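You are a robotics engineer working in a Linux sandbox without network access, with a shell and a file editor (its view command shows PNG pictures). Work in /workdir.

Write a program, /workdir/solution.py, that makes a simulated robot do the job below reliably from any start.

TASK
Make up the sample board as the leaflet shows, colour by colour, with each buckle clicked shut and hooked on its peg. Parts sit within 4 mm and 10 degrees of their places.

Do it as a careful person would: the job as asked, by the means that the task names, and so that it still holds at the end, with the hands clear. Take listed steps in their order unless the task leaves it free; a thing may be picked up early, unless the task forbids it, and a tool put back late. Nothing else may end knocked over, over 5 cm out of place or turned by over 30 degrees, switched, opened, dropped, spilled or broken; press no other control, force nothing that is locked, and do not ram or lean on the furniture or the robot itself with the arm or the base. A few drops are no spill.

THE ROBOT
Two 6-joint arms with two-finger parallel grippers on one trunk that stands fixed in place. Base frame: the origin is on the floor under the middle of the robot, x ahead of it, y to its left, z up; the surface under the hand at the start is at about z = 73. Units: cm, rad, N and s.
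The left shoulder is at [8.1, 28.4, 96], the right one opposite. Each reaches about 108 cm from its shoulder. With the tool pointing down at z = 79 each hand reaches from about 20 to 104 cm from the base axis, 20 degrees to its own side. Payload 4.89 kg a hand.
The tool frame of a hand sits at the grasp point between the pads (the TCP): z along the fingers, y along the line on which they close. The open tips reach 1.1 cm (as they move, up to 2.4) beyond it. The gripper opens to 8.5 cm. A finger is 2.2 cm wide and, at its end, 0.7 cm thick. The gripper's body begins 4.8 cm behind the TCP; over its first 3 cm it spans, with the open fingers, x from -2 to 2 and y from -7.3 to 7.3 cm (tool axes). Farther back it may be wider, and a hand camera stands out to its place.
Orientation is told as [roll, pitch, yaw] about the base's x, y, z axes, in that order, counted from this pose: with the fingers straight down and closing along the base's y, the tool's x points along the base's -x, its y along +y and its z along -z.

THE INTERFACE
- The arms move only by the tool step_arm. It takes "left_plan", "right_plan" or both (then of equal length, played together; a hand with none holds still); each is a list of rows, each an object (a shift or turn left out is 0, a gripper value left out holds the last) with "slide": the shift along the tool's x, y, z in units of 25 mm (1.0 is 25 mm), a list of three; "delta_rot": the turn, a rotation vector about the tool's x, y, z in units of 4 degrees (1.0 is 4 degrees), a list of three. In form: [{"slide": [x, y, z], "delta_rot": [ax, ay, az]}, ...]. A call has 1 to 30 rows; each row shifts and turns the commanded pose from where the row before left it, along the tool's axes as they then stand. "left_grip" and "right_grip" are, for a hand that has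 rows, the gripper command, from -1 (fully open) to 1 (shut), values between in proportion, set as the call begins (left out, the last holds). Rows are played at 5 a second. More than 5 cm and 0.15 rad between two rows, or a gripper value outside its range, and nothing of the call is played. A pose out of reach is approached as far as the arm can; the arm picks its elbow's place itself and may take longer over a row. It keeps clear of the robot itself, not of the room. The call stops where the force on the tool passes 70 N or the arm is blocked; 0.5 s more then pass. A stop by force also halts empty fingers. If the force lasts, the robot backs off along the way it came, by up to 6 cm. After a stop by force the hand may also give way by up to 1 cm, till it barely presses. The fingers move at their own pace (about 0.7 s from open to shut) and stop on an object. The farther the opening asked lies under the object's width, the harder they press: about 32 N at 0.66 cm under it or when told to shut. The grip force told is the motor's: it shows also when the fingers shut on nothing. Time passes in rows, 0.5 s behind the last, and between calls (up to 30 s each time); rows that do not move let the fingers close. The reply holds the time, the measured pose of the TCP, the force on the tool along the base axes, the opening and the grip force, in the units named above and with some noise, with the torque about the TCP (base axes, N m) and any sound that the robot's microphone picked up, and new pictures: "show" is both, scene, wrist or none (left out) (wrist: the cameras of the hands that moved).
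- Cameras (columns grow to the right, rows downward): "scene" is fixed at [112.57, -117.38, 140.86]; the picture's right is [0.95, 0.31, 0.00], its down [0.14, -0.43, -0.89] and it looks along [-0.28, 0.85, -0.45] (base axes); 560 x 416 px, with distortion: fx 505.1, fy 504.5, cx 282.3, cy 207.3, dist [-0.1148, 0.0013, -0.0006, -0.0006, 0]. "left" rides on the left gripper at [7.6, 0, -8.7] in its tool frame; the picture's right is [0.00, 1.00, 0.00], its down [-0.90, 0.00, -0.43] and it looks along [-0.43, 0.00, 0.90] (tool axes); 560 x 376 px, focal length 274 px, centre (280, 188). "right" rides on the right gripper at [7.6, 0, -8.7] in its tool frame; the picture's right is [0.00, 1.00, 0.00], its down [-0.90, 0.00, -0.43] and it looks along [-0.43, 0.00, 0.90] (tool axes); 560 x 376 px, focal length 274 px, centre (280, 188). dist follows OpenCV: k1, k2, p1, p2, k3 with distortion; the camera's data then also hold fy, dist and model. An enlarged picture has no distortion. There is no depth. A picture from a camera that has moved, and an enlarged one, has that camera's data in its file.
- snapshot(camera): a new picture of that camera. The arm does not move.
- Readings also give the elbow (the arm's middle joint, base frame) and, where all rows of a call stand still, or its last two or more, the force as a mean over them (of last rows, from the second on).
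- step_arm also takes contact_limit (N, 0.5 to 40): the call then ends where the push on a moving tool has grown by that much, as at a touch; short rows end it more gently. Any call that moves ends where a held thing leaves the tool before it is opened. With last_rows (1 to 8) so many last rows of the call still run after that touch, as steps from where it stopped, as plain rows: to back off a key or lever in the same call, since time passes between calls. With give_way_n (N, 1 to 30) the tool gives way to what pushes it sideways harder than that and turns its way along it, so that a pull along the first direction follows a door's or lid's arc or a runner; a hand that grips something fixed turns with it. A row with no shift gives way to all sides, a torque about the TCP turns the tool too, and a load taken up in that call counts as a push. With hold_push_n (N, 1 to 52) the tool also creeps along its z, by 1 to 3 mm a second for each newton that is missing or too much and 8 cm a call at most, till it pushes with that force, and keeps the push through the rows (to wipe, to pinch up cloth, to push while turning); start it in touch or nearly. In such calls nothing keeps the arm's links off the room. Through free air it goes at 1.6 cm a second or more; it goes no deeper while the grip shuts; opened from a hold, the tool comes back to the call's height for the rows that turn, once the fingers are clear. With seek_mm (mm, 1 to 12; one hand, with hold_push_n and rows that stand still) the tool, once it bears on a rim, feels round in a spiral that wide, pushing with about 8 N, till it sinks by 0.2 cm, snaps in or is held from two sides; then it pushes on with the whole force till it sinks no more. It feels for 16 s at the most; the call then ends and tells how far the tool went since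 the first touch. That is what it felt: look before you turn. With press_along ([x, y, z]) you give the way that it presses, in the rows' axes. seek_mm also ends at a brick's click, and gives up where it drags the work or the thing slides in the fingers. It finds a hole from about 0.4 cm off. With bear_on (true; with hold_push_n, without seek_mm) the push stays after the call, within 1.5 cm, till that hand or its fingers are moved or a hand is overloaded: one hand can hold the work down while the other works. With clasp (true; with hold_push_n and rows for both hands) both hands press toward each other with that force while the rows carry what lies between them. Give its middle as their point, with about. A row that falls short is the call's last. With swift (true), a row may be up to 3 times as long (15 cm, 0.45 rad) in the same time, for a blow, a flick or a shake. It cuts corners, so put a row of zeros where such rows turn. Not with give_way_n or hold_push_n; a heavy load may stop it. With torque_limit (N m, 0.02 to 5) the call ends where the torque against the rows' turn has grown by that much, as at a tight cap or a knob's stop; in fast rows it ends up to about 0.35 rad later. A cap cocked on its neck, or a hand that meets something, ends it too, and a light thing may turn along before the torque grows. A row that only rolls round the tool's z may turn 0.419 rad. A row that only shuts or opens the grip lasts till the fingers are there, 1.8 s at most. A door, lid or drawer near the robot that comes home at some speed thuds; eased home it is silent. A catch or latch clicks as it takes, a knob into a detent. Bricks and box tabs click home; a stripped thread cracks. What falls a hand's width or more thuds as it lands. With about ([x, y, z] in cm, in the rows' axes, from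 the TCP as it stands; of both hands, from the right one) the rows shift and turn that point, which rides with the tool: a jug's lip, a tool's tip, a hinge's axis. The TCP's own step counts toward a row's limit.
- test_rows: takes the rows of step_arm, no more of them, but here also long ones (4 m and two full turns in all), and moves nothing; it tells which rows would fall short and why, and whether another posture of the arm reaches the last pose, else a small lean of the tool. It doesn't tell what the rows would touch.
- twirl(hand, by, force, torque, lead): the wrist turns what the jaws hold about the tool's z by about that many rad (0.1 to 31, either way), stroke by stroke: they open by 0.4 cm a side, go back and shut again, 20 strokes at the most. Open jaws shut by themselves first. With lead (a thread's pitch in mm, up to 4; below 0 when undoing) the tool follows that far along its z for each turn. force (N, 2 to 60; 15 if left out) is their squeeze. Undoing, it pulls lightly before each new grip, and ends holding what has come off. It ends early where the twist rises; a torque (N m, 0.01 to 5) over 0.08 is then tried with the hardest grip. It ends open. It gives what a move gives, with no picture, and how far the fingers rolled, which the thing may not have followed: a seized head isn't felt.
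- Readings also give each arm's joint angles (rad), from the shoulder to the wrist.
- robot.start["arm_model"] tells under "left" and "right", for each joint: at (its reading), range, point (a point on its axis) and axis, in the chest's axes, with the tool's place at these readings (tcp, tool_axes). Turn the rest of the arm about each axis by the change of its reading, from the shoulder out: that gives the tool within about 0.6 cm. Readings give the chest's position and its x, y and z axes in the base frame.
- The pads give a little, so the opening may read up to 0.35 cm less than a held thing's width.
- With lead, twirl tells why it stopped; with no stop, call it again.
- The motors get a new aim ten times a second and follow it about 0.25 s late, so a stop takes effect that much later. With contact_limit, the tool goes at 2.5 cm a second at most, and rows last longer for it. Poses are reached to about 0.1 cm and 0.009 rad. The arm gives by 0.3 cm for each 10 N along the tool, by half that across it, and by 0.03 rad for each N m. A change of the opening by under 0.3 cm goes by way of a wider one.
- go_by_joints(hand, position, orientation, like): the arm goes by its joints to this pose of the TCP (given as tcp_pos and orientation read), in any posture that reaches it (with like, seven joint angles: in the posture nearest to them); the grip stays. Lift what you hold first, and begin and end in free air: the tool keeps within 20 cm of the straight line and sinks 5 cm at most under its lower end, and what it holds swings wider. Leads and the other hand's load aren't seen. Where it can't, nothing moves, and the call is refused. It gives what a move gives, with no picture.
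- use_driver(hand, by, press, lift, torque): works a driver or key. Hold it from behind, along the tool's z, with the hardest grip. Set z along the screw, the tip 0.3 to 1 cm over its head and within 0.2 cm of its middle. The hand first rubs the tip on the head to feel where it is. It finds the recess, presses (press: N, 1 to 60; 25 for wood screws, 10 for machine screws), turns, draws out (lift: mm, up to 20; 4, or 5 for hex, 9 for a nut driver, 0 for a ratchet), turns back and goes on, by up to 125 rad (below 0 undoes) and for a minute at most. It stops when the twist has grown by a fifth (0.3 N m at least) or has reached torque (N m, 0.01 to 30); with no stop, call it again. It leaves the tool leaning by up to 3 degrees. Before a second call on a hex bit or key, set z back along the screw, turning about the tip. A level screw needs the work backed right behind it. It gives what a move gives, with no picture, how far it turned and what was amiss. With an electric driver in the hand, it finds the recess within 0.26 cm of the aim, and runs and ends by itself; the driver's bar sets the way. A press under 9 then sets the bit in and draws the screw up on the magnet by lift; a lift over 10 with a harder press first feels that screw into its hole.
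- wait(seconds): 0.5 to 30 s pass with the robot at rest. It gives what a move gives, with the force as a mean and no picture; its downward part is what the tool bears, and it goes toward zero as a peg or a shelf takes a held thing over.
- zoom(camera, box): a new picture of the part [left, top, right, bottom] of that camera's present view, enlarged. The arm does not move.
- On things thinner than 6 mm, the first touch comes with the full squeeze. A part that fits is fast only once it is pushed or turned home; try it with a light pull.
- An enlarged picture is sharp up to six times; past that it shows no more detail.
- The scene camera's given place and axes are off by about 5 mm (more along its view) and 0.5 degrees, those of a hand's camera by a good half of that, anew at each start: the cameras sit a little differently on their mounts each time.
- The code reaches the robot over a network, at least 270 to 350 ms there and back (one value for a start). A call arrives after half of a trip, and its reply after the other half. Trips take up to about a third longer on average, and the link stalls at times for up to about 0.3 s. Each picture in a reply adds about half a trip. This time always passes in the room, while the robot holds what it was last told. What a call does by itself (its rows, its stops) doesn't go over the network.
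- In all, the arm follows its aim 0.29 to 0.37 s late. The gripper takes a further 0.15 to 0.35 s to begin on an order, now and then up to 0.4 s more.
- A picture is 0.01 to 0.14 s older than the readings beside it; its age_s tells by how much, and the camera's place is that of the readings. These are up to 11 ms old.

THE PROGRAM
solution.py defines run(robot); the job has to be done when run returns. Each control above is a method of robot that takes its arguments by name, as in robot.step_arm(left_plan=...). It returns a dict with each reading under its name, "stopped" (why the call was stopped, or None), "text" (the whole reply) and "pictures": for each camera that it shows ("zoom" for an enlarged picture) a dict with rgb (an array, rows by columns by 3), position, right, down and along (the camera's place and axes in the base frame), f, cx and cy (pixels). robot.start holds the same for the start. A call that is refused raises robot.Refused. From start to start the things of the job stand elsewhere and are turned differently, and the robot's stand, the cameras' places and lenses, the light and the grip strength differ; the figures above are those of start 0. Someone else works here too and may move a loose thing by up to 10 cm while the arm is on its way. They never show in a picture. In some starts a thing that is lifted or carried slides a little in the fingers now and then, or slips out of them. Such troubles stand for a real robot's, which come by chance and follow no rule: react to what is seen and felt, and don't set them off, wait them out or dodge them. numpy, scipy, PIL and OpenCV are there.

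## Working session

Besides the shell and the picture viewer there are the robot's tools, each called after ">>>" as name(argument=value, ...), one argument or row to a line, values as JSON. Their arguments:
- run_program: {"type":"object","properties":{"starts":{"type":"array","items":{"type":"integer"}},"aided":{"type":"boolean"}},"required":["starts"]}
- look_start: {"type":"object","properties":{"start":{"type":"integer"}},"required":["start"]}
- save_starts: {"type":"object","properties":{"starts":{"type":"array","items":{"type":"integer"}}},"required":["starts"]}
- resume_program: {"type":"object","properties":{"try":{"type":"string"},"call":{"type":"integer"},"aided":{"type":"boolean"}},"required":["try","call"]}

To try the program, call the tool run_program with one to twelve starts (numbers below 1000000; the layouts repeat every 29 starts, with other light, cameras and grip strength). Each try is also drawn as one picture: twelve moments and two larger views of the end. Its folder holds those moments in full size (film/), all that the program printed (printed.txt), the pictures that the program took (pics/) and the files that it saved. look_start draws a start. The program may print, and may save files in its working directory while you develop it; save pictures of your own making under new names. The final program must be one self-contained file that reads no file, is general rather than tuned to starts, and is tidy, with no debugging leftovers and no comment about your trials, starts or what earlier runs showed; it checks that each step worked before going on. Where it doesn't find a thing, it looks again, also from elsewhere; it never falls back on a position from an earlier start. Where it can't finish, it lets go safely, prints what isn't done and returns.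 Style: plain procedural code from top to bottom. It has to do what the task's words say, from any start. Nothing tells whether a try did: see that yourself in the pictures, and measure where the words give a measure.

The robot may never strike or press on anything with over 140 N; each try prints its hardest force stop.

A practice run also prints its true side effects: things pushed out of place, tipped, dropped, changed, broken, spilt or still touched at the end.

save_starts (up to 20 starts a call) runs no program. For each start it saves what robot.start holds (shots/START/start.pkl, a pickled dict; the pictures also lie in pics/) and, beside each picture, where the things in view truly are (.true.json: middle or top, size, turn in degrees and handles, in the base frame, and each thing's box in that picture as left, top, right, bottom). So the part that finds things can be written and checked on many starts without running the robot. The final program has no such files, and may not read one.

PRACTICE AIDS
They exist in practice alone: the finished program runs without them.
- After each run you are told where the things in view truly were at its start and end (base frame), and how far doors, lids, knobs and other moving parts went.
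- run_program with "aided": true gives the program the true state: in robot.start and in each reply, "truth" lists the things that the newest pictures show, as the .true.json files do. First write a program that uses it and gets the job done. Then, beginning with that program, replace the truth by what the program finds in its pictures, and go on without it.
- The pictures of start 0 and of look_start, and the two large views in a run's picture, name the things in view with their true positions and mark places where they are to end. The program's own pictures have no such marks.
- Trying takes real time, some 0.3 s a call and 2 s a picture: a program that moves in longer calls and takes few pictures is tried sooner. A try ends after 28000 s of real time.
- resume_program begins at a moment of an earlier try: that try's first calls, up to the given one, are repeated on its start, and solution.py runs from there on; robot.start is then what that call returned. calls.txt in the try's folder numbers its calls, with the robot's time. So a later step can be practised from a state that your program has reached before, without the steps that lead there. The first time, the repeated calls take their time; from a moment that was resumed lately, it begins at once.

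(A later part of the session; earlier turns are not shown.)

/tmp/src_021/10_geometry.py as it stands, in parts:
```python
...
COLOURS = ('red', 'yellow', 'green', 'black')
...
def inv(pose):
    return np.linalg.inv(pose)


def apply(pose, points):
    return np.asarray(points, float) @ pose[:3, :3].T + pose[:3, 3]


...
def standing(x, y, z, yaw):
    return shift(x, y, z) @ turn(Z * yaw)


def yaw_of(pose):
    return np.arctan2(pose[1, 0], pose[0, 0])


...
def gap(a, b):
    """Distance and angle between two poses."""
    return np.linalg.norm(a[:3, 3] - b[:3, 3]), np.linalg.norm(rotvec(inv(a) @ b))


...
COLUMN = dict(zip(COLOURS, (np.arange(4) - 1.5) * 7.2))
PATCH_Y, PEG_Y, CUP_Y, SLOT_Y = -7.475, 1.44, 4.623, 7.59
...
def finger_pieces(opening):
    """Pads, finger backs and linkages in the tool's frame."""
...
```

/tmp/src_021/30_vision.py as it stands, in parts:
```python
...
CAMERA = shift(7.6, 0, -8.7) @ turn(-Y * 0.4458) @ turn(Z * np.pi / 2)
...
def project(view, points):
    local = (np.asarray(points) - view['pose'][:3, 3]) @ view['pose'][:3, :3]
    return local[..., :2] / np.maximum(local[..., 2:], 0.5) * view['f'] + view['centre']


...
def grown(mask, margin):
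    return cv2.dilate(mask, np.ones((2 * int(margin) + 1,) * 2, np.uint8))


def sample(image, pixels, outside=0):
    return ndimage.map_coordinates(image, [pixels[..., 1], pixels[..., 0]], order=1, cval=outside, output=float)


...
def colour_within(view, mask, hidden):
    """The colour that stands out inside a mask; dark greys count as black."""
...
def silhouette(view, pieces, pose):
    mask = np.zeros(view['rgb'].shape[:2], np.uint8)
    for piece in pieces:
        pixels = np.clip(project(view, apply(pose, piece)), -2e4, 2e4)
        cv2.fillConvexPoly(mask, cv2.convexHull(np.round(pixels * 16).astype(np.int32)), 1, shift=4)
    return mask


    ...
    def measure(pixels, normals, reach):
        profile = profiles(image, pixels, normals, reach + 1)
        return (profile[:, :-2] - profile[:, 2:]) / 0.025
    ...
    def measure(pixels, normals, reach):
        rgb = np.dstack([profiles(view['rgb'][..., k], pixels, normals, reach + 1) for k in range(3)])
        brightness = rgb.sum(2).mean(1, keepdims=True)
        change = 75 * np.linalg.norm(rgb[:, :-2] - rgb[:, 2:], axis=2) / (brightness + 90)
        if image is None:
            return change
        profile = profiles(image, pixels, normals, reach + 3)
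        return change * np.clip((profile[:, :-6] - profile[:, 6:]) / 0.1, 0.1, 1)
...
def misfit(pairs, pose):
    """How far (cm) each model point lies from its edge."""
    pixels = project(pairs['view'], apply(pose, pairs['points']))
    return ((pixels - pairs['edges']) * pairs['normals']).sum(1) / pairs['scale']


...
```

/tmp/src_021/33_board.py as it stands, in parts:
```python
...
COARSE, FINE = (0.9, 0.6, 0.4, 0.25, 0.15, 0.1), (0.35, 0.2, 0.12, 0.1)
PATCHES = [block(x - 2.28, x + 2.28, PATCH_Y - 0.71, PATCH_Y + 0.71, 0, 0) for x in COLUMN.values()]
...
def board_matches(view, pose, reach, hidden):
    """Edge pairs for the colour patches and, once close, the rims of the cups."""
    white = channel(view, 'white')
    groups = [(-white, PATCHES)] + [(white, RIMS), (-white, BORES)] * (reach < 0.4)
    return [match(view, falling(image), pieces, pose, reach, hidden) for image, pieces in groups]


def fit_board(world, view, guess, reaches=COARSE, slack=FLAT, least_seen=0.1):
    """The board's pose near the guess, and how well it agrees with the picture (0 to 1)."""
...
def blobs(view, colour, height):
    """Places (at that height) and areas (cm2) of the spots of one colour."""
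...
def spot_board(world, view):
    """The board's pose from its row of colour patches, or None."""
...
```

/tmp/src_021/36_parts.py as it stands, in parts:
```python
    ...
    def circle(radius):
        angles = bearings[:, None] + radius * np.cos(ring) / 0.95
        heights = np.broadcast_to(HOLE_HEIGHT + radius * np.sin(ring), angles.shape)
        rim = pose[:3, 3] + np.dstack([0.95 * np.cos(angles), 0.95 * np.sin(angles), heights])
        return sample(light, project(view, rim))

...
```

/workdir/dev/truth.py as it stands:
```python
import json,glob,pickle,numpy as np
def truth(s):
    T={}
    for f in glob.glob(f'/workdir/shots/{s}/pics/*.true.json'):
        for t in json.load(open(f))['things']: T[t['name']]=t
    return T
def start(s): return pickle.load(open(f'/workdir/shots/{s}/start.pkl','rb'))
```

View /tmp/a.png

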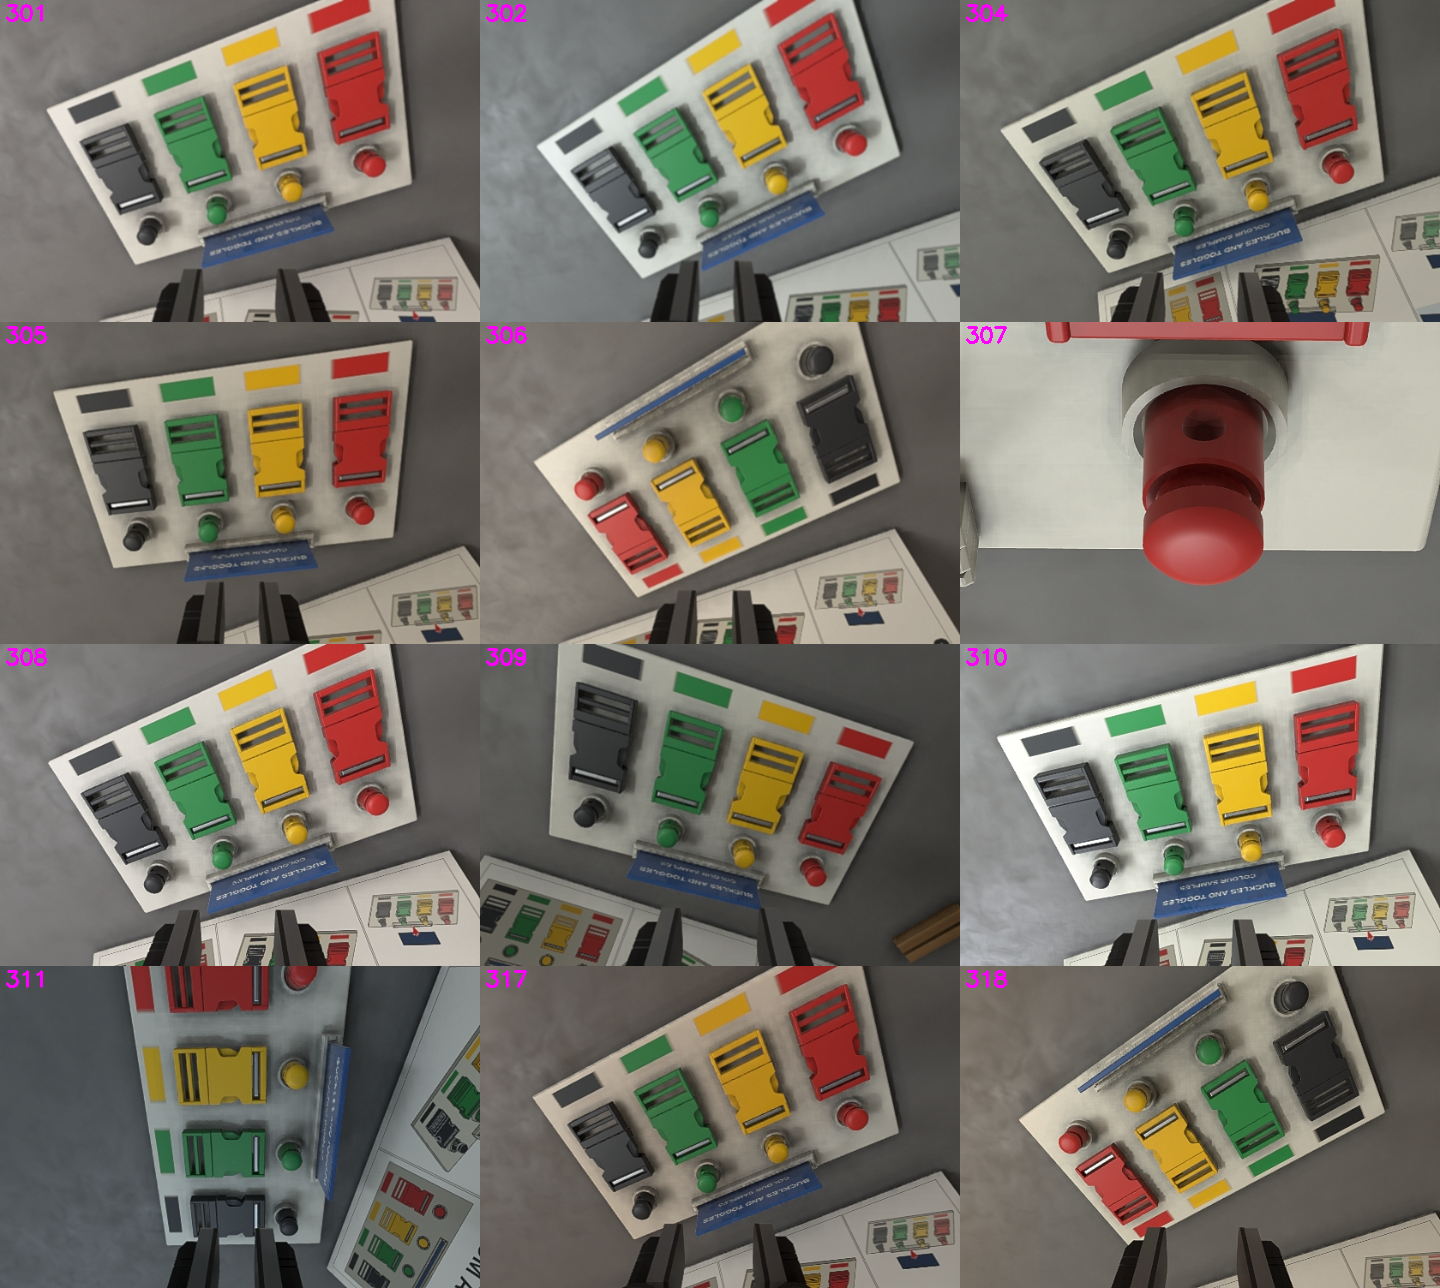

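```bash
cd /workdir && ls runs/002_start1/pics runs/004_start4/pics | head -80; ls runs/023_start302/pics | grep png | head -60; sed -n 1,90p runs/023_start302/calls.txt | tr '\n' ';'
```

```text
runs/002_start1/pics:
000_left.json
000_left.png
000_right.json
000_right.png
000_scene.json
000_scene.png

runs/004_start4/pics:
000_left.json
000_left.png
000_right.json
000_right.png
000_scene.json
000_scene.png
001_zoom.json
001_zoom.png
002_zoom.json
002_zoom.png
003_zoom.json
003_zoom.png
004_zoom.json
004_zoom.png
005_zoom.json
005_zoom.png
006_zoom.json
006_zoom.png
007_zoom.json
007_zoom.png
000_left.png
000_right.png
000_scene.png
005_right.png
010_left.png
014_left.png
019_right.png
024_left.png
029_right.png
033_right.png
037_right.png
041_zoom.png
045_zoom.png
049_zoom.png
053_zoom.png
060_zoom.png
064_zoom.png
068_zoom.png
072_zoom.png
079_zoom.png
083_zoom.png
087_zoom.png
090_zoom.png
094_zoom.png
097_zoom.png
101_zoom.png
105_zoom.png
108_zoom.png
114_zoom.png
124_right.png
133_right.png
139_zoom.png
151_right.png
162_right.png
167_zoom.png
176_right.png
242_zoom.png
252_right.png
261_right.png
266_zoom.png
287_zoom.png
294_right.png
305_right.png
310_zoom.png
319_right.png
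334_right.png
339_right.png
349_right.png
354_zoom.png
363_right.png
392_zoom.png
395_zoom.png
401_zoom.png
410_right.png
424_right.png
429_zoom.png
439_right.png
456_right.png
461_zoom.png
472_right.png
1 4.3 s step_arm;2 7.0 s step_arm;3 8.1 s step_arm;4 8.4 s snapshot;5 12.6 s step_arm;6 15.3 s step_arm;7 16.4 s step_arm;8 16.8 s snapshot;9 20.5 s step_arm;10 21.6 s step_arm;11 21.9 s snapshot;12 26.7 s step_arm;13 29.2 s step_arm;14 30.3 s step_arm;15 30.6 s snapshot;16 33.4 s step_arm;17 35.9 s step_arm;18 37.1 s step_arm;19 37.4 s snapshot;20 40.1 s step_arm;21 42.6 s step_arm;22 43.7 s step_arm;23 44.0 s snapshot;24 49.2 s step_arm;25 50.4 s step_arm;26 50.6 s snapshot;27 53.2 s step_arm;28 54.3 s step_arm;29 54.6 s snapshot;30 58.3 s step_arm;31 59.5 s step_arm;32 59.8 s zoom;33 63.9 s step_arm;34 65.0 s step_arm;35 65.3 s zoom;36 69.2 s step_arm;37 70.3 s step_arm;38 70.6 s zoom;39 75.5 s step_arm;40 76.6 s step_arm;41 76.9 s zoom;42 82.8 s step_arm;43 89.8 s step_arm;44 91.7 s step_arm;45 92.8 s step_arm;46 93.1 s zoom;47 97.3 s step_arm;48 98.4 s step_arm;49 98.7 s zoom;50 102.6 s step_arm;51 103.7 s step_arm;52 104.0 s zoom;53 108.9 s step_arm;54 110.1 s step_arm;55 110.3 s zoom;56 117.6 s step_arm;57 119.9 s step_arm;58 125.8 s step_arm;59 127.0 s step_arm;60 127.3 s zoom;61 136.3 s step_arm;62 137.4 s step_arm;63 137.8 s zoom;64 143.1 s step_arm;65 144.2 s step_arm;66 144.7 s zoom;67 148.4 s step_arm;68 149.6 s step_arm;69 149.8 s zoom;70 154.0 s step_arm;71 155.1 s step_arm;72 155.4 s zoom;73 160.3 s step_arm;74 161.4 s step_arm;75 161.7 s zoom;76 167.2 s step_arm;77 168.4 s step_arm;78 168.7 s zoom;79 175.1 s step_arm;80 176.2 s step_arm;81 176.5 s zoom;82 179.3 s step_arm;83 180.4 s step_arm;84 180.7 s zoom;85 182.9 s step_arm;86 184.2 s step_arm;87 187.2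 s step_arm;88 188.3 s step_arm;89 188.6 s zoom;90 190.4 s step_arm;
```

View /workdir/runs/023_start302/film.png

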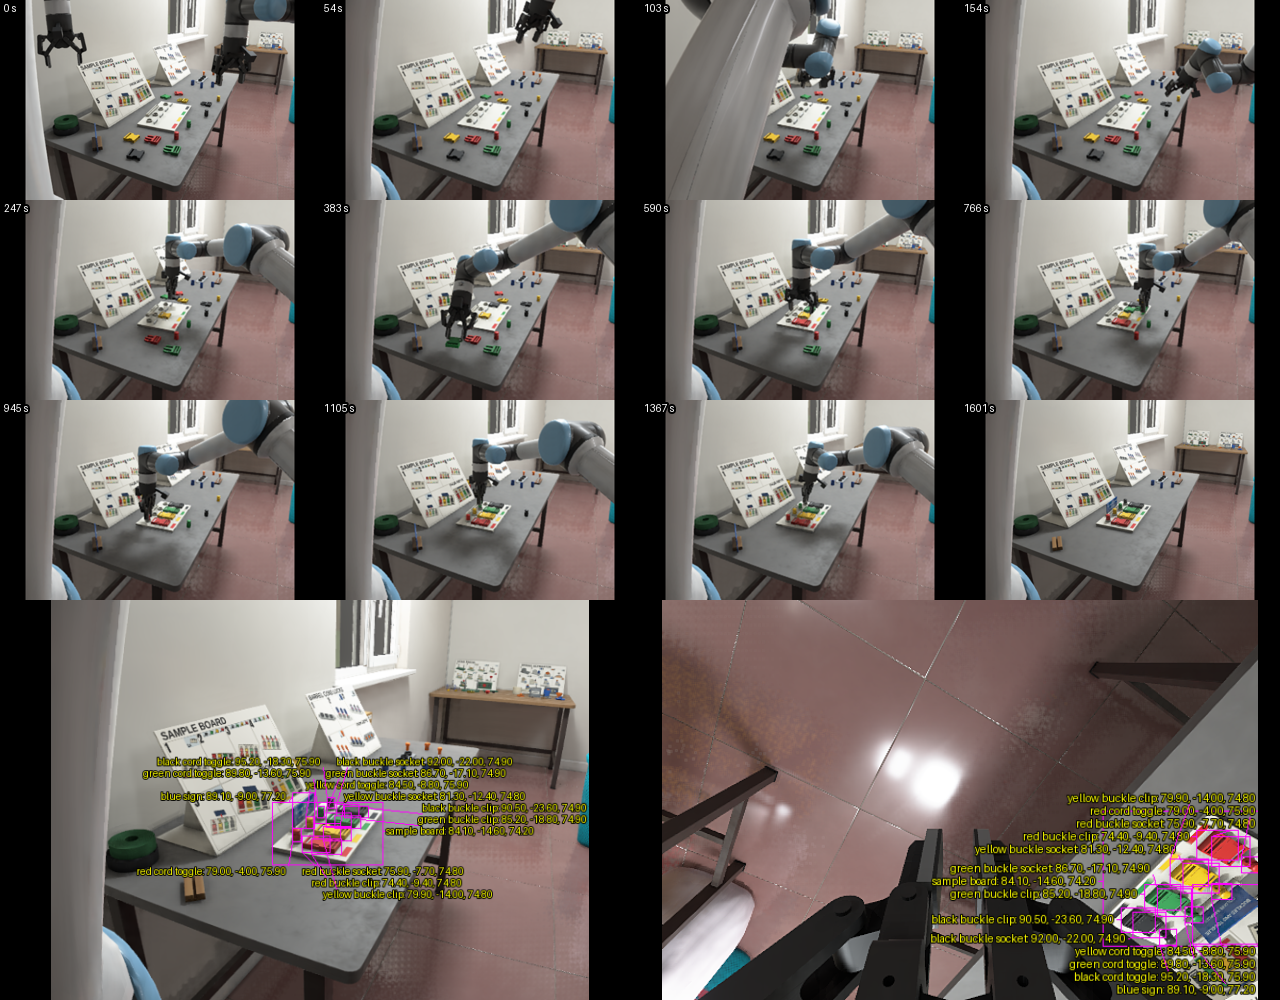

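```bash
cd /workdir && python3 - <<'EOF'
import glob, cv2, numpy as np
d='/workdir/runs/023_start302/pics/'
ims=[]
for f in ['000_left','000_right','005_right','010_left','014_left','019_right','024_left','029_right','033_right','037_right','041_zoom','045_zoom']:
    im=cv2.resize(cv2.imread(d+f+'.png'),(480,322)); cv2.putText(im,f,(5,20),0,0.7,(255,0,255),2); ims.append(im)
cv2.imwrite('/tmp/a.png',np.vstack([np.hstack(ims[i:i+3]) for i in range(0,12,3)]))
EOF
cat runs/023_start302/pics/005_right.json; cat dev/lib.py; cat dev/dry.py
```

```text
{"position": [41.91, -24.96, 116.28], "right": [-0.4294, 0.9031, 0.001], "down": [0.5997, 0.2844, 0.748], "along": [0.6752, 0.3218, -0.6637], "f": 273.5, "cx": 280.0, "cy": 188.0, "age_s": 0.115}import sys,glob,pickle,time; sys.path.insert(0,'/workdir/dev')
from util import save,tile
from truth import *
for f in sorted(glob.glob('/workdir/src/*.py')): exec(compile(open(f).read(),f,'exec'))
np.set_printoptions(precision=3,suppress=True,linewidth=200)
def dataset(path):
    D=pickle.load(open(path+'/views.pkl','rb'))
    for tag,v in D['views']: v['rgb']=v['rgb'].astype('f4')
    return D
def draw(view,items=(),scale=1):
    im=np.clip(view['rgb'],0,255).astype('u1')
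    im=cv2.resize(im,None,fx=scale,fy=scale,interpolation=cv2.INTER_CUBIC)
    for pieces,pose in items:
        P,N=outline(view,pieces,pose)
        for u in (project(view,apply(pose,P))+.5)*scale-.5: cv2.circle(im,tuple(np.round(u*16).astype(int).tolist()),10,(0,255,255),-1,cv2.LINE_AA,4)
    return im
NAMES={(c,k):c+' '+n for c in COLOURS for k,n in (('socket','buckle socket'),('clip','buckle clip'),('toggle','cord toggle'))}
NAMES['blue','sign']='blue sign'
BYNAME={v:k for k,v in NAMES.items()}
def true_pose(T,part):
    t=T[NAMES[part]]; return standing(*t['centre'][:2],73.5 if part[1]=='sign' else 73,np.radians(t['yaw']))
def logged(path):
    D=pickle.load(open(glob.glob('/workdir/runs/'+path)[0]+'/views.pkl','rb'))
    for v,w in D['views']: v['rgb']=v['rgb'].astype('f4')
    return D
def crop(v,items,pt,r=5,size=400):
    u=project(v,pt); h=r*pixels_per_cm(v,pt); sc=size/2/h
    im=draw(v,items,sc); c=((u+.5)*sc).astype(int); im=cv2.copyMakeBorder(im,size,size,size,size,cv2.BORDER_CONSTANT)
    return im[c[1]+size//2:c[1]+size//2+size,c[0]+size//2:c[0]+size//2+size]
def heldpose(v,w):
    p,g=w['held'][v['hand']]; return p,v['tool']@g
def agreement(v,part,P,scale=1,reach=0.1):
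    im=cv2.resize(np.clip(v['rgb'],0,255).astype('u1'),None,fx=scale,fy=scale,interpolation=cv2.INTER_CUBIC)
    for pr in part_matches(v,part,P,reach):
        ok=pr['found']&(abs(misfit(pr,P))<0.035+2*pr['noise'])
        for u,o in zip((project(v,apply(P,pr['points']))+.5)*scale-.5,ok): cv2.circle(im,tuple(np.round(u*16).astype(int).tolist()),18,(0,255,255) if o else (255,0,255),-1,cv2.LINE_AA,4)
    return im
"""dry run: real planner/router, oracle vision. usage: dry.py [drop=kind] layouts..."""
import sys; sys.path.insert(0,'/workdir/dev')
import lib; from lib import *
from fake import Fake
from plantest import true_world
G=vars(lib); orig=dict(G)
def dry(s,drop=None,seed=0,verbose=False):
    rng=np.random.default_rng(seed+100*s); W=true_world(s); real=dict(W['parts']); msgs=[]; st={'drop':drop}
    G.update(orig)
    G['print']=lambda *a:msgs.append(str(a[0]))
    def tv(w,h,p=None):
        st['w']=w; t=tool_pose(w,h); return {**camera_at(w,h,t),'hand':h,'tool':t}
    G['take_view']=tv; G['make_view']=lambda *a:None; G['masked']=lambda w,v,p=None:v
    G['spot_board']=lambda w,v:W['board']; G['fit_board']=lambda *a,**k:(W['board'],1); G['spot_leaflet']=G['fit_leaflet']=lambda *a:(W['leaflet'],1)
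    G['calibrate']=lambda *a:0; G['right_way_up']=lambda v,p:p; G['sightings']=lambda *a:[]
    def scan(w,v,parts):
        for p in parts:
            u=project(v,middle(p,real[p]))
            if (u>20).all() and (u<PICTURE-20).all(): note(w,p,real[p]); w['unsure'].add(p)
    G['scan']=scan
    def fp(v,p,*a,**k): st['p']=p; return real[p],1
    G['fit_part']=G['fit_either_way']=G['fit_askew']=fp
    G['find_hole']=lambda v,P:(yaw_of(P)-np.pi/2,1)
    def sf(w,h,o):
        w['reply']=w['robot'].step_arm(**{h+'_plan':[{}],h+'_grip':1-max(o,.5)/4.27}); return BUCKLE_LENGTH if 7<o<7.5 else o
    G['set_fingers']=sf
    def co(w,h,width,re): sf(w,h,width); return True
    G['close_on']=co
    def rel(w,h,place):
        real[w['held'][h][0]]=place; msgs.append('down '+name(w['held'][h][0])) if not on_board(w,place[:3,3]) else 0; orig['release'](w,h,place)
    G['release']=rel
    def ho(w,h): r=orig['hand_over'](w,h); msgs.append('pass@%s'%tool_pose(w,r)[:3,3].round()); return r
    G['hand_over']=ho
    def sp(w,h):
        p=w['held'][h][0]
        if p[1]==st['drop']:
            st['drop']=None; a,b=middle(p,real[p]),(w['board']@seat(p))[:3,3]
            for i in range(500):
                c=a+(b-a)*rng.uniform(0,1)+rng.normal(0,3,3); ob=on_board(w,c*[1,1,0]+Z*75)
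                P=standing(c[0],c[1],TABLE+BOARD_HEIGHT*ob,rng.uniform(0,7))@(tipped(p[1]) if p[1] in TALL else np.eye(4))
                V=apply(P,np.vstack(SHAPES[p[1]])); V=np.vstack([V+(V[k]-V)*t for k in range(0,len(V),max(1,len(V)//8)) for t in (.25,.5)]+[V])+Z*.05
                if distance(V,obstacles(w,(p,'slab') if ob else (p,)))>0.1 and (not ob or on_board(w,middle(p,P))): break
            real[p]=P; w['last'][p]=middle(p,P); w['held'][h]=None; st['P']=P; raise Trouble('DROP %s %s'%(name(p),apply(inv(w['board']),middle(p,P)).round(1)))
        orig['seat_part'](w,h)
    G['seat_part']=sp
    if drop:
        kinds=['socket','clip','toggle','sign']; k=kinds.index(drop)
        def ready(w):
            orig['get_ready'](w)
            for p in PARTS:
                if kinds.index(p[1])<k: real[p]=w['parts'][p]=W['board']@seat(p); w['unsure'].discard(p); w['shut'].add(p[0]) if k>1 else 0
        G['get_ready']=ready
        def due(w): return [p for p in orig['due'](w) if p[1]==drop and (st['drop'] or p in w['last'] and p in w['astray'] and st['P'] is not None and p==st.setdefault('q',p))]
        G['due']=due
    R=Fake(s); t=time.time(); G['run'](R)
    return '%2d %3.0fs '%(s,time.time()-t)+'; '.join(m for m in msgs if not (drop and m.startswith(('Not done','The board'))))+(' => %s'%seated(st['w'],st['q']) if drop else '')
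if __name__=='__main__':
    a=sys.argv[1:]; drop=a.pop(0) if a and not a[0].isdigit() else None
    for s in [int(x) for x in a] or range(29): print(dry(s%29,drop,s//29),flush=True)
```

View /tmp/a.png

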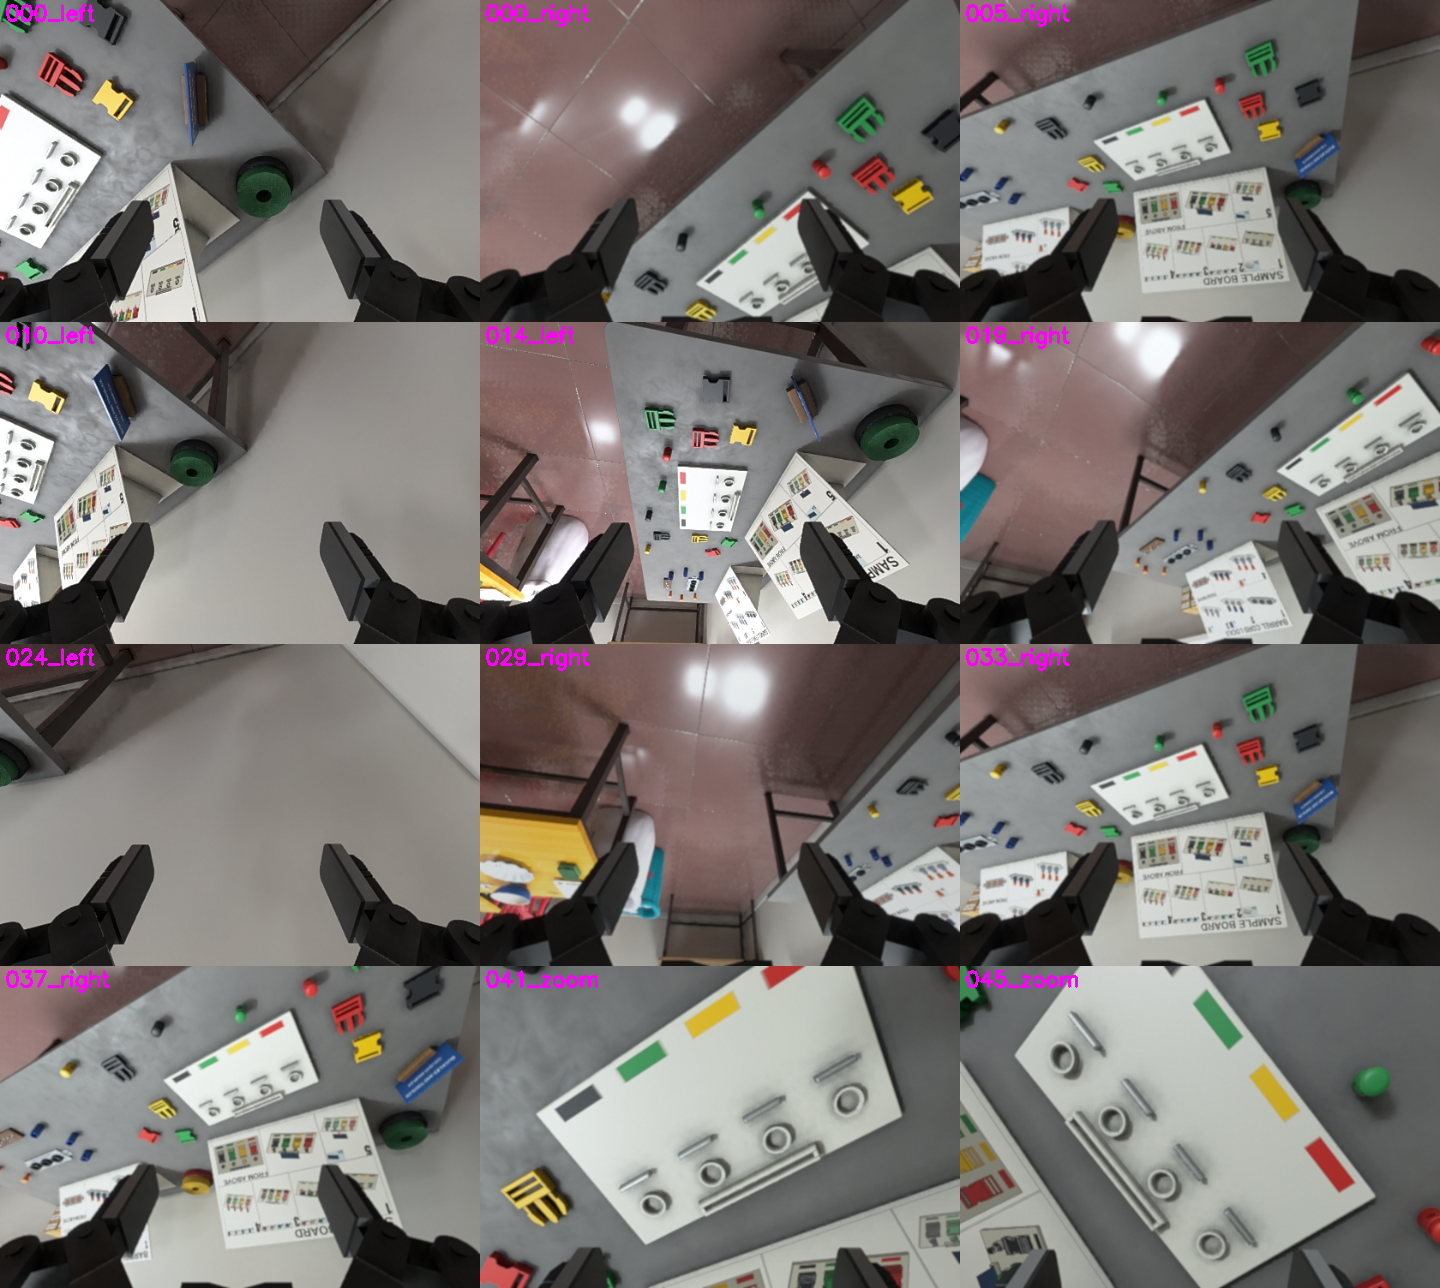

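```bash
cd /workdir && cat > dev/spot.py <<'EOF'
import sys,json,os; sys.path.insert(0,'/workdir/dev')
import lib; from lib import *
def load(path,opening=8.5):
    j=json.load(open(path[:-4]+'.json')); rgb=cv2.imread(path)[...,::-1]
    C=np.eye(4); C[:3,:3]=np.array([j['right'],j['down'],j['along']]).T; C[:3,3]=j['position']
    u,_,vt=np.linalg.svd(C[:3,:3]); C[:3,:3]=u@vt
    tool=C@inv(CAMERA)
    v={'pose':C,'f':j['f'],'centre':np.array([j['cx'],j['cy']])-0.5,'tool':tool,'rgb':cv2.GaussianBlur(rgb.astype('f4'),(0,0),0.8)}
    v['hidden']=grown(silhouette(v,finger_pieces(opening),tool),v['f']*0.05+2)
    return v
def blank(): return {'parts':{},'held':{'left':None,'right':None}}
if __name__=='__main__':
    d='/workdir/runs/023_start302/pics/'
    ims=[]
    for f in ['000_right','005_right','014_left','019_right','033_right','037_right']:
        v=load(d+f+'.png'); w=blank(); log=[]
        fb=lib.fit_board
        def g(*a,**k):
            r=fb(*a,**k); log.append((r[0][:2,3].round(1),round(np.degrees(yaw_of(r[0])),1),round(r[1],2))); return r
        lib.fit_board=g
        p=lib.spot_board(w,v); lib.fit_board=fb
        print(f,p is not None,log)
        for c in COLOURS[:3]: print('   ',c,[(q[:2].round(1).tolist(),round(a,1)) for q,a in blobs(v,c,74.21) if np.linalg.norm(q[:2]-[80,-20])<16])
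EOF
OMP_NUM_THREADS=1 python3 dev/spot.py
```

```text
000_right False [(array([ 83.8, -15.2]), np.float64(-41.3), np.float64(0.68))]
    red []
    yellow [([76.1, -18.5], np.float64(2.8))]
    green [([70.3, -20.0], np.float64(4.0)), ([81.5, -23.2], np.float64(2.0))]
005_right True [(array([ 84., -15.]), np.float64(-40.8), np.float64(0.71)), (array([ 84., -15.]), np.float64(-40.8), np.float64(0.66)), (array([ 84., -15.]), np.float64(-40.7), np.float64(0.66))]
    red [([70.8, -13.6], np.float64(2.9))]
    yellow [([76.3, -18.4], np.float64(2.3))]
    green [([70.4, -20.0], np.float64(3.4)), ([81.7, -23.1], np.float64(1.2))]
014_left False [(array([ 84. , -15.4]), np.float64(-40.6), np.float64(0.0)), (array([ 84. , -15.4]), np.float64(-40.6), np.float64(0.0)), (array([ 84. , -15.4]), np.float64(-40.6), np.float64(0.0))]
    red [([70.7, -13.9], np.float64(1.3))]
    yellow [([76.4, -18.8], np.float64(3.2))]
    green [([70.0, -20.6], np.float64(2.4)), ([81.8, -23.4], np.float64(2.2))]
019_right False [(array([ 84.1, -15.1]), np.float64(-40.9), np.float64(0.59)), (array([ 84.1, -15.1]), np.float64(-40.9), np.float64(0.61)), (array([ 84.1, -15.1]), np.float64(-40.9), np.float64(0.62)), (array([121. ,  -6.8]), np.float64(-113.1), np.float64(0.0))]
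    red [([70.8, -13.7], np.float64(3.5))]
    yellow [([76.3, -18.5], np.float64(3.0))]
    green [([70.4, -19.8], np.float64(5.6)), ([81.7, -23.2], np.float64(1.5))]
033_right True [(array([ 83.9, -15. ]), np.float64(-40.6), np.float64(0.78)), (array([ 84., -15.]), np.float64(-40.8), np.float64(0.68)), (array([ 84., -15.]), np.float64(-40.9), np.float64(0.66))]
    red [([70.8, -13.6], np.float64(2.9))]
    yellow [([76.3, -18.3], np.float64(2.3))]
    green [([70.3, -20.0], np.float64(3.2)), ([81.6, -23.0], np.float64(1.3))]
037_right False [(array([ 83.9, -15.1]), np.float64(-40.7), np.float64(0.67)), (array([ 83.9, -15.1]), np.float64(-40.9), np.float64(0.61)), (array([75.4, 12.8]), np.float64(167.3), np.float64(0.0)), (array([ 83.9, -15.1]), np.float64(-40.9), np.float64(0.59))]
    red [([70.8, -13.6], np.float64(4.1))]
    yellow [([76.3, -18.3], np.float64(3.3))]
    green [([70.2, -19.9], np.float64(3.3)), ([81.7, -23.0], np.float64(1.9))]
```

```bash
cd /workdir && cat > /tmp/t.py <<'EOF'
import sys; sys.path.insert(0,'/workdir/dev')
from spot import *
d='/workdir/runs/023_start302/pics/'
ims=[]
for f in ['000_right','005_right','014_left','019_right','033_right','037_right']:
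    v=load(d+f+'.png'); w=blank()
    P,s=fit_board(w,v,standing(84,-15.1,74.21,np.radians(-40.8)),COARSE[:3])
    sc=6; im=cv2.resize(np.clip(v['rgb'],0,255).astype('u1'),None,fx=sc,fy=sc,interpolation=cv2.INTER_CUBIC)
    for pr in board_matches(v,P,0.4,v['hidden']):
        ok=pr['found']&(abs(misfit(pr,P))<0.035+2*pr['noise'])
        print(f,s,pr['scale'],pr['found'].mean(),(abs(misfit(pr,P))<0.035+2*pr['noise']).mean(),np.percentile(misfit(pr,P),[10,50,90]),[colour_within(v,silhouette(v,[p],P),v['hidden']) for p in PATCHES])
        for u,o,fd in zip((project(v,apply(P,pr['points']))+.5)*sc-.5,ok,pr['found']): cv2.circle(im,tuple(np.round(u*16).astype(int).tolist()),18,(0,255,255) if o else (255,0,255) if fd else (0,0,255),-1,cv2.LINE_AA,4)
    c=(project(v,apply(P,(0,PATCH_Y,0)))*sc).astype(int); im=cv2.copyMakeBorder(im,500,500,500,500,0)
    ims.append(im[c[1]+250:c[1]+750,c[0]+100:c[0]+900])
cv2.imwrite('/tmp/a.png',np.vstack([np.hstack(ims[i:i+2]) for i in range(0,6,2)])[...,::-1])
EOF
OMP_NUM_THREADS=1 python3 /tmp/t.py; cat dev/truth.py
```

```text
000_right 0.6637168141592921 5.967992463582367 0.588495575221239 0.995575221238938 [-0.007  0.058  0.167] ['red', 'yellow', 'green', 'white']
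005_right 0.8213166144200627 4.594032637034861 0.65625 1.0 [0.012 0.077 0.184] ['red', 'yellow', 'green', 'white']
014_left 0.0 3.895337846433815 0.9913419913419913 1.0 [-0.002  0.038  0.095] ['red', 'yellow', 'white', 'white']
019_right 0.6049046321525886 5.070920844492029 0.8828337874659401 0.997275204359673 [0.004 0.059 0.208] ['red', 'yellow', 'green', 'white']
033_right 0.778125 4.6299561094692 0.7375 0.996875 [0.007 0.068 0.189] ['red', 'yellow', 'green', 'white']
037_right 0.6070381231671554 5.239976223546894 0.7624633431085044 1.0 [0.01  0.085 0.167] ['red', 'yellow', 'green', 'white']
import json,glob,pickle,numpy as np
def truth(s):
    T={}
    for f in glob.glob(f'/workdir/shots/{s}/pics/*.true.json'):
        for t in json.load(open(f))['things']: T[t['name']]=t
    return T
def start(s): return pickle.load(open(f'/workdir/shots/{s}/start.pkl','rb'))
```

View /tmp/a.png

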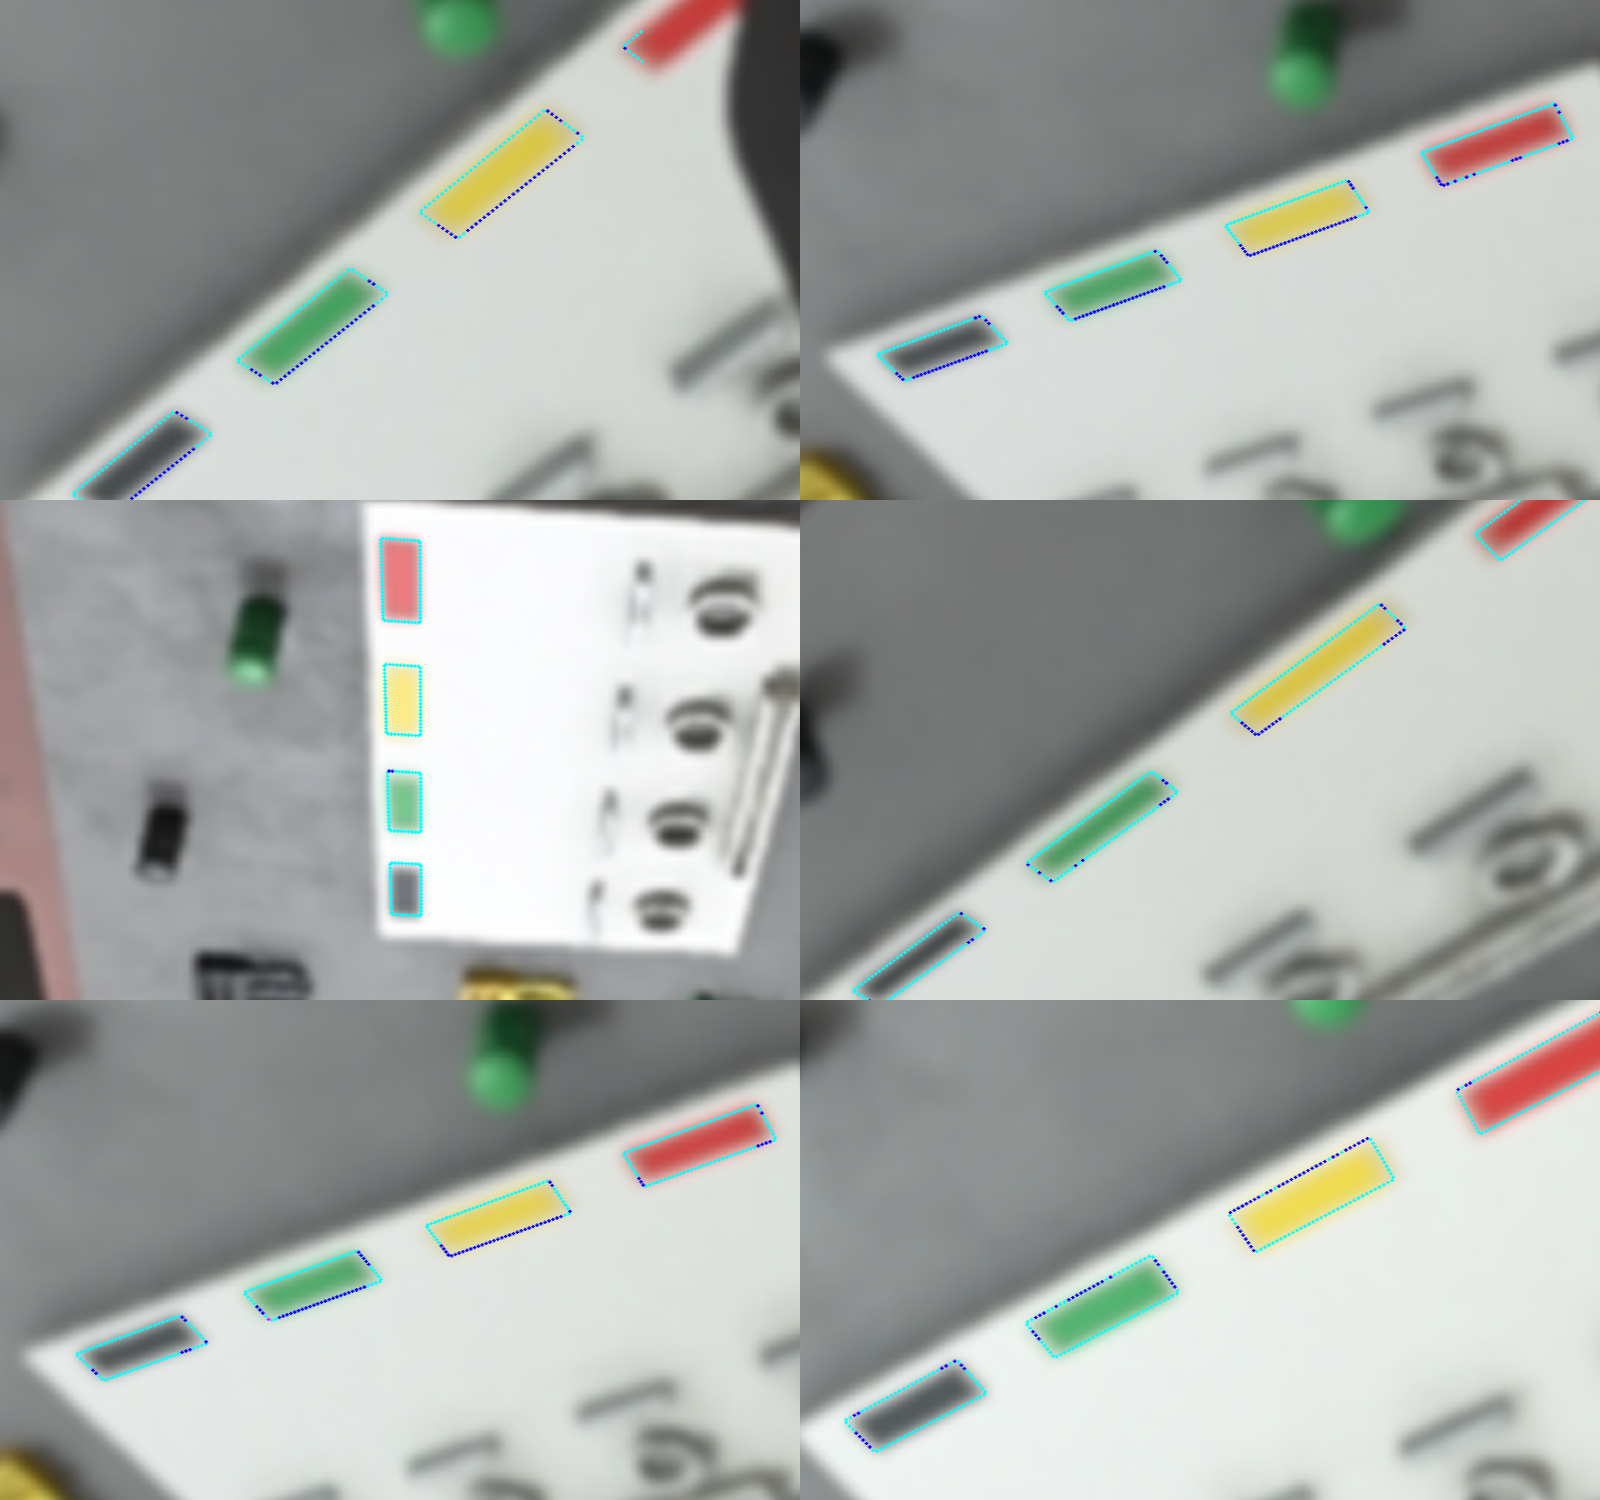

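```bash
cd /workdir && ls shots | wc -l && ls runs | wc -l && cat > dev/spotstat.py <<'EOF'
import sys,re,os; sys.path.insert(0,'/workdir/dev')
from spot import *
import lib
mode=sys.argv[1]
def find_edges2(measure, pixels, normals, reach):
    steps, strength = np.arange(-reach, reach + 1), np.nan_to_num(measure(pixels, normals, reach + 1))
    peaks = strength[:, 1:-1] >= np.maximum(strength[:, :-2], strength[:, 2:])
    best = np.argmax(strength[:, 1:-1] * peaks * np.exp(-0.5 * (steps / reach) ** 2), axis=1)
    before, peak, after = (strength[np.arange(len(best)), best + k] for k in range(3))
    fine = np.clip((before - after) / np.minimum(before - 2 * peak + after, -1e-9) / 2, -1, 1)
    return steps[best] + fine, peak >= np.maximum(1, np.maximum(before, after))
if mode=='peaks': lib.find_edges=find_edges2
files=[]
for d in sorted(glob.glob('/workdir/runs/0[12][0-9]_start*')):
    s=int(d.split('start')[1]); k=int(d.split('/')[-1][:3])
    if k<17: continue
    fs=[f for f in sorted(glob.glob(d+'/pics/*.png')) if 'scene' not in f]
    for f in fs[:10]:
        if 'zoom' in f: break
        files.append((s,f))
for d in sorted(glob.glob('/workdir/shots/*')):
    s=int(d.split('/')[-1]); files+=[(s,f) for f in glob.glob(d+'/pics/*.png') if 'scene' not in f]
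out=[]
fb=lib.fit_board; ft=lib.fit
for s,f in files:
    T=truth(s%29)['sample board']; B=standing(*T['centre'][:2],74.21,np.radians(T['yaw']))
    v=load(f); w=blank(); log=[]
    u=project(v,apply(B,[(x,PATCH_Y,0) for x in COLUMN.values()])); vis=int((sample(v['hidden'],u,1)<.1).sum())
    raw=[]
    def g2(*a,**k):
        r=ft(*a,**k); raw.append(r[1]); return r
    def g(*a,**k):
        r=fb(*a,**k); cols=[colour_within(v,silhouette(v,[p],r[0]),v['hidden']) for p in PATCHES]
        log.append((gap(r[0],B)[0]<2 and gap(r[0],B)[1]<.1,raw[-1],cols)); return r
    lib.fit_board=g; lib.fit=g2; lib.spot_board(w,v); lib.fit_board=fb; lib.fit=ft
    out.append((f,vis,log))
pickle.dump(out,open('/tmp/spot_%s.pkl'%mode,'wb'))
EOF
(OMP_NUM_THREADS=1 python3 dev/spotstat.py old & OMP_NUM_THREADS=1 python3 dev/spotstat.py peaks; wait)
cat > /tmp/t.py <<'EOF'
import pickle,numpy as np
C=('red','yellow','green','black')
for m in ('old','peaks'):
    D=pickle.load(open('/tmp/spot_%s.pkl'%m,'rb')); print(m,len(D))
    for lenient in (0,1):
        def sc(e): return e[1]*(sum(c not in (k,None)+('white',)*lenient for c,k in zip(e[2],C))<2)
        for vis in (4,3,2):
            t=np.array([max([sc(e) for e in l if e[0]],default=-1) for f,v,l in D if v==vis])
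            print('  lenient',lenient,'vis',vis,len(t),'nocand',(t<0).sum(),'<.7',((t>=0)&(t<.7)).sum(),np.sort(t[t>=0])[:14].round(2))
        fa=sorted([(round(sc(e),2),f[9:],e[2]) for f,v,l in D for e in l if not e[0]],key=lambda e:-e[0])
        print('  false',len(fa),[float(x[0]) for x in fa[:12]],fa[:2])
EOF
python3 /tmp/t.py
```

```text
29
92
old 271
  lenient 0 vis 4 132 nocand 0 <.7 7 [0.   0.   0.   0.   0.62 0.64 0.67 0.71 0.71 0.78 0.78 0.79 0.79 0.79]
  lenient 0 vis 3 51 nocand 0 <.7 5 [0.   0.   0.66 0.66 0.68 0.77 0.81 0.82 0.82 0.82 0.84 0.84 0.84 0.85]
  lenient 0 vis 2 35 nocand 24 <.7 0 [0.9  0.9  0.9  0.9  0.92 0.92 0.95 0.95 0.95 0.99 0.99]
  false 111 [0.38, 0.36, 0.32, 0.32, 0.31, 0.3, 0.3, 0.26, 0.26, 0.22, 0.0, 0.0] [(np.float64(0.38), 'runs/020_start9/pics/019_right.png', ['white', 'yellow', None, None]), (np.float64(0.36), 'runs/022_start300/pics/000_right.png', [None, 'white', 'green', None])]
  lenient 1 vis 4 132 nocand 0 <.7 3 [0.62 0.64 0.67 0.71 0.71 0.78 0.78 0.79 0.79 0.79 0.79 0.79 0.8  0.81]
  lenient 1 vis 3 51 nocand 0 <.7 3 [0.66 0.66 0.68 0.77 0.81 0.82 0.82 0.82 0.84 0.84 0.84 0.85 0.85 0.86]
  lenient 1 vis 2 35 nocand 24 <.7 0 [0.9  0.9  0.9  0.9  0.92 0.92 0.95 0.95 0.95 0.99 0.99]
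  false 111 [0.38, 0.38, 0.38, 0.36, 0.36, 0.36, 0.36, 0.35, 0.34, 0.34, 0.33, 0.33] [(np.float64(0.38), 'runs/020_start14/pics/005_right.png', ['white', 'yellow', 'white', 'white']), (np.float64(0.38), 'runs/020_start9/pics/019_right.png', ['white', 'yellow', None, None])]
peaks 271
  lenient 0 vis 4 132 nocand 0 <.7 4 [0.   0.   0.   0.   0.9  0.9  0.92 0.95 0.97 0.97 0.97 0.97 0.98 0.98]
  lenient 0 vis 3 51 nocand 0 <.7 3 [0.   0.   0.   0.82 0.9  0.91 0.93 0.93 0.93 0.93 0.93 0.95 0.95 0.95]
  lenient 0 vis 2 35 nocand 24 <.7 0 [0.96 0.96 0.98 0.98 0.99 0.99 1.   1.   1.   1.   1.  ]
  false 111 [0.48, 0.47, 0.47, 0.47, 0.43, 0.41, 0.4, 0.32, 0.26, 0.26, 0.0, 0.0] [(np.float64(0.48), 'runs/022_start300/pics/000_right.png', [None, 'white', 'green', None]), (np.float64(0.47), 'runs/020_start9/pics/019_right.png', ['white', 'yellow', None, None])]
  lenient 1 vis 4 132 nocand 0 <.7 0 [0.9  0.9  0.92 0.95 0.97 0.97 0.97 0.97 0.98 0.98 0.99 0.99 0.99 0.99]
  lenient 1 vis 3 51 nocand 0 <.7 0 [0.82 0.9  0.91 0.93 0.93 0.93 0.93 0.93 0.95 0.95 0.95 0.96 0.96 0.96]
  lenient 1 vis 2 35 nocand 24 <.7 0 [0.96 0.96 0.98 0.98 0.99 0.99 1.   1.   1.   1.   1.  ]
  false 111 [0.48, 0.47, 0.47, 0.47, 0.47, 0.45, 0.45, 0.44, 0.44, 0.44, 0.44, 0.44] [(np.float64(0.48), 'runs/022_start300/pics/000_right.png', [None, 'white', 'green', None]), (np.float64(0.47), 'runs/020_start9/pics/019_right.png', ['white', 'yellow', None, None])]
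```

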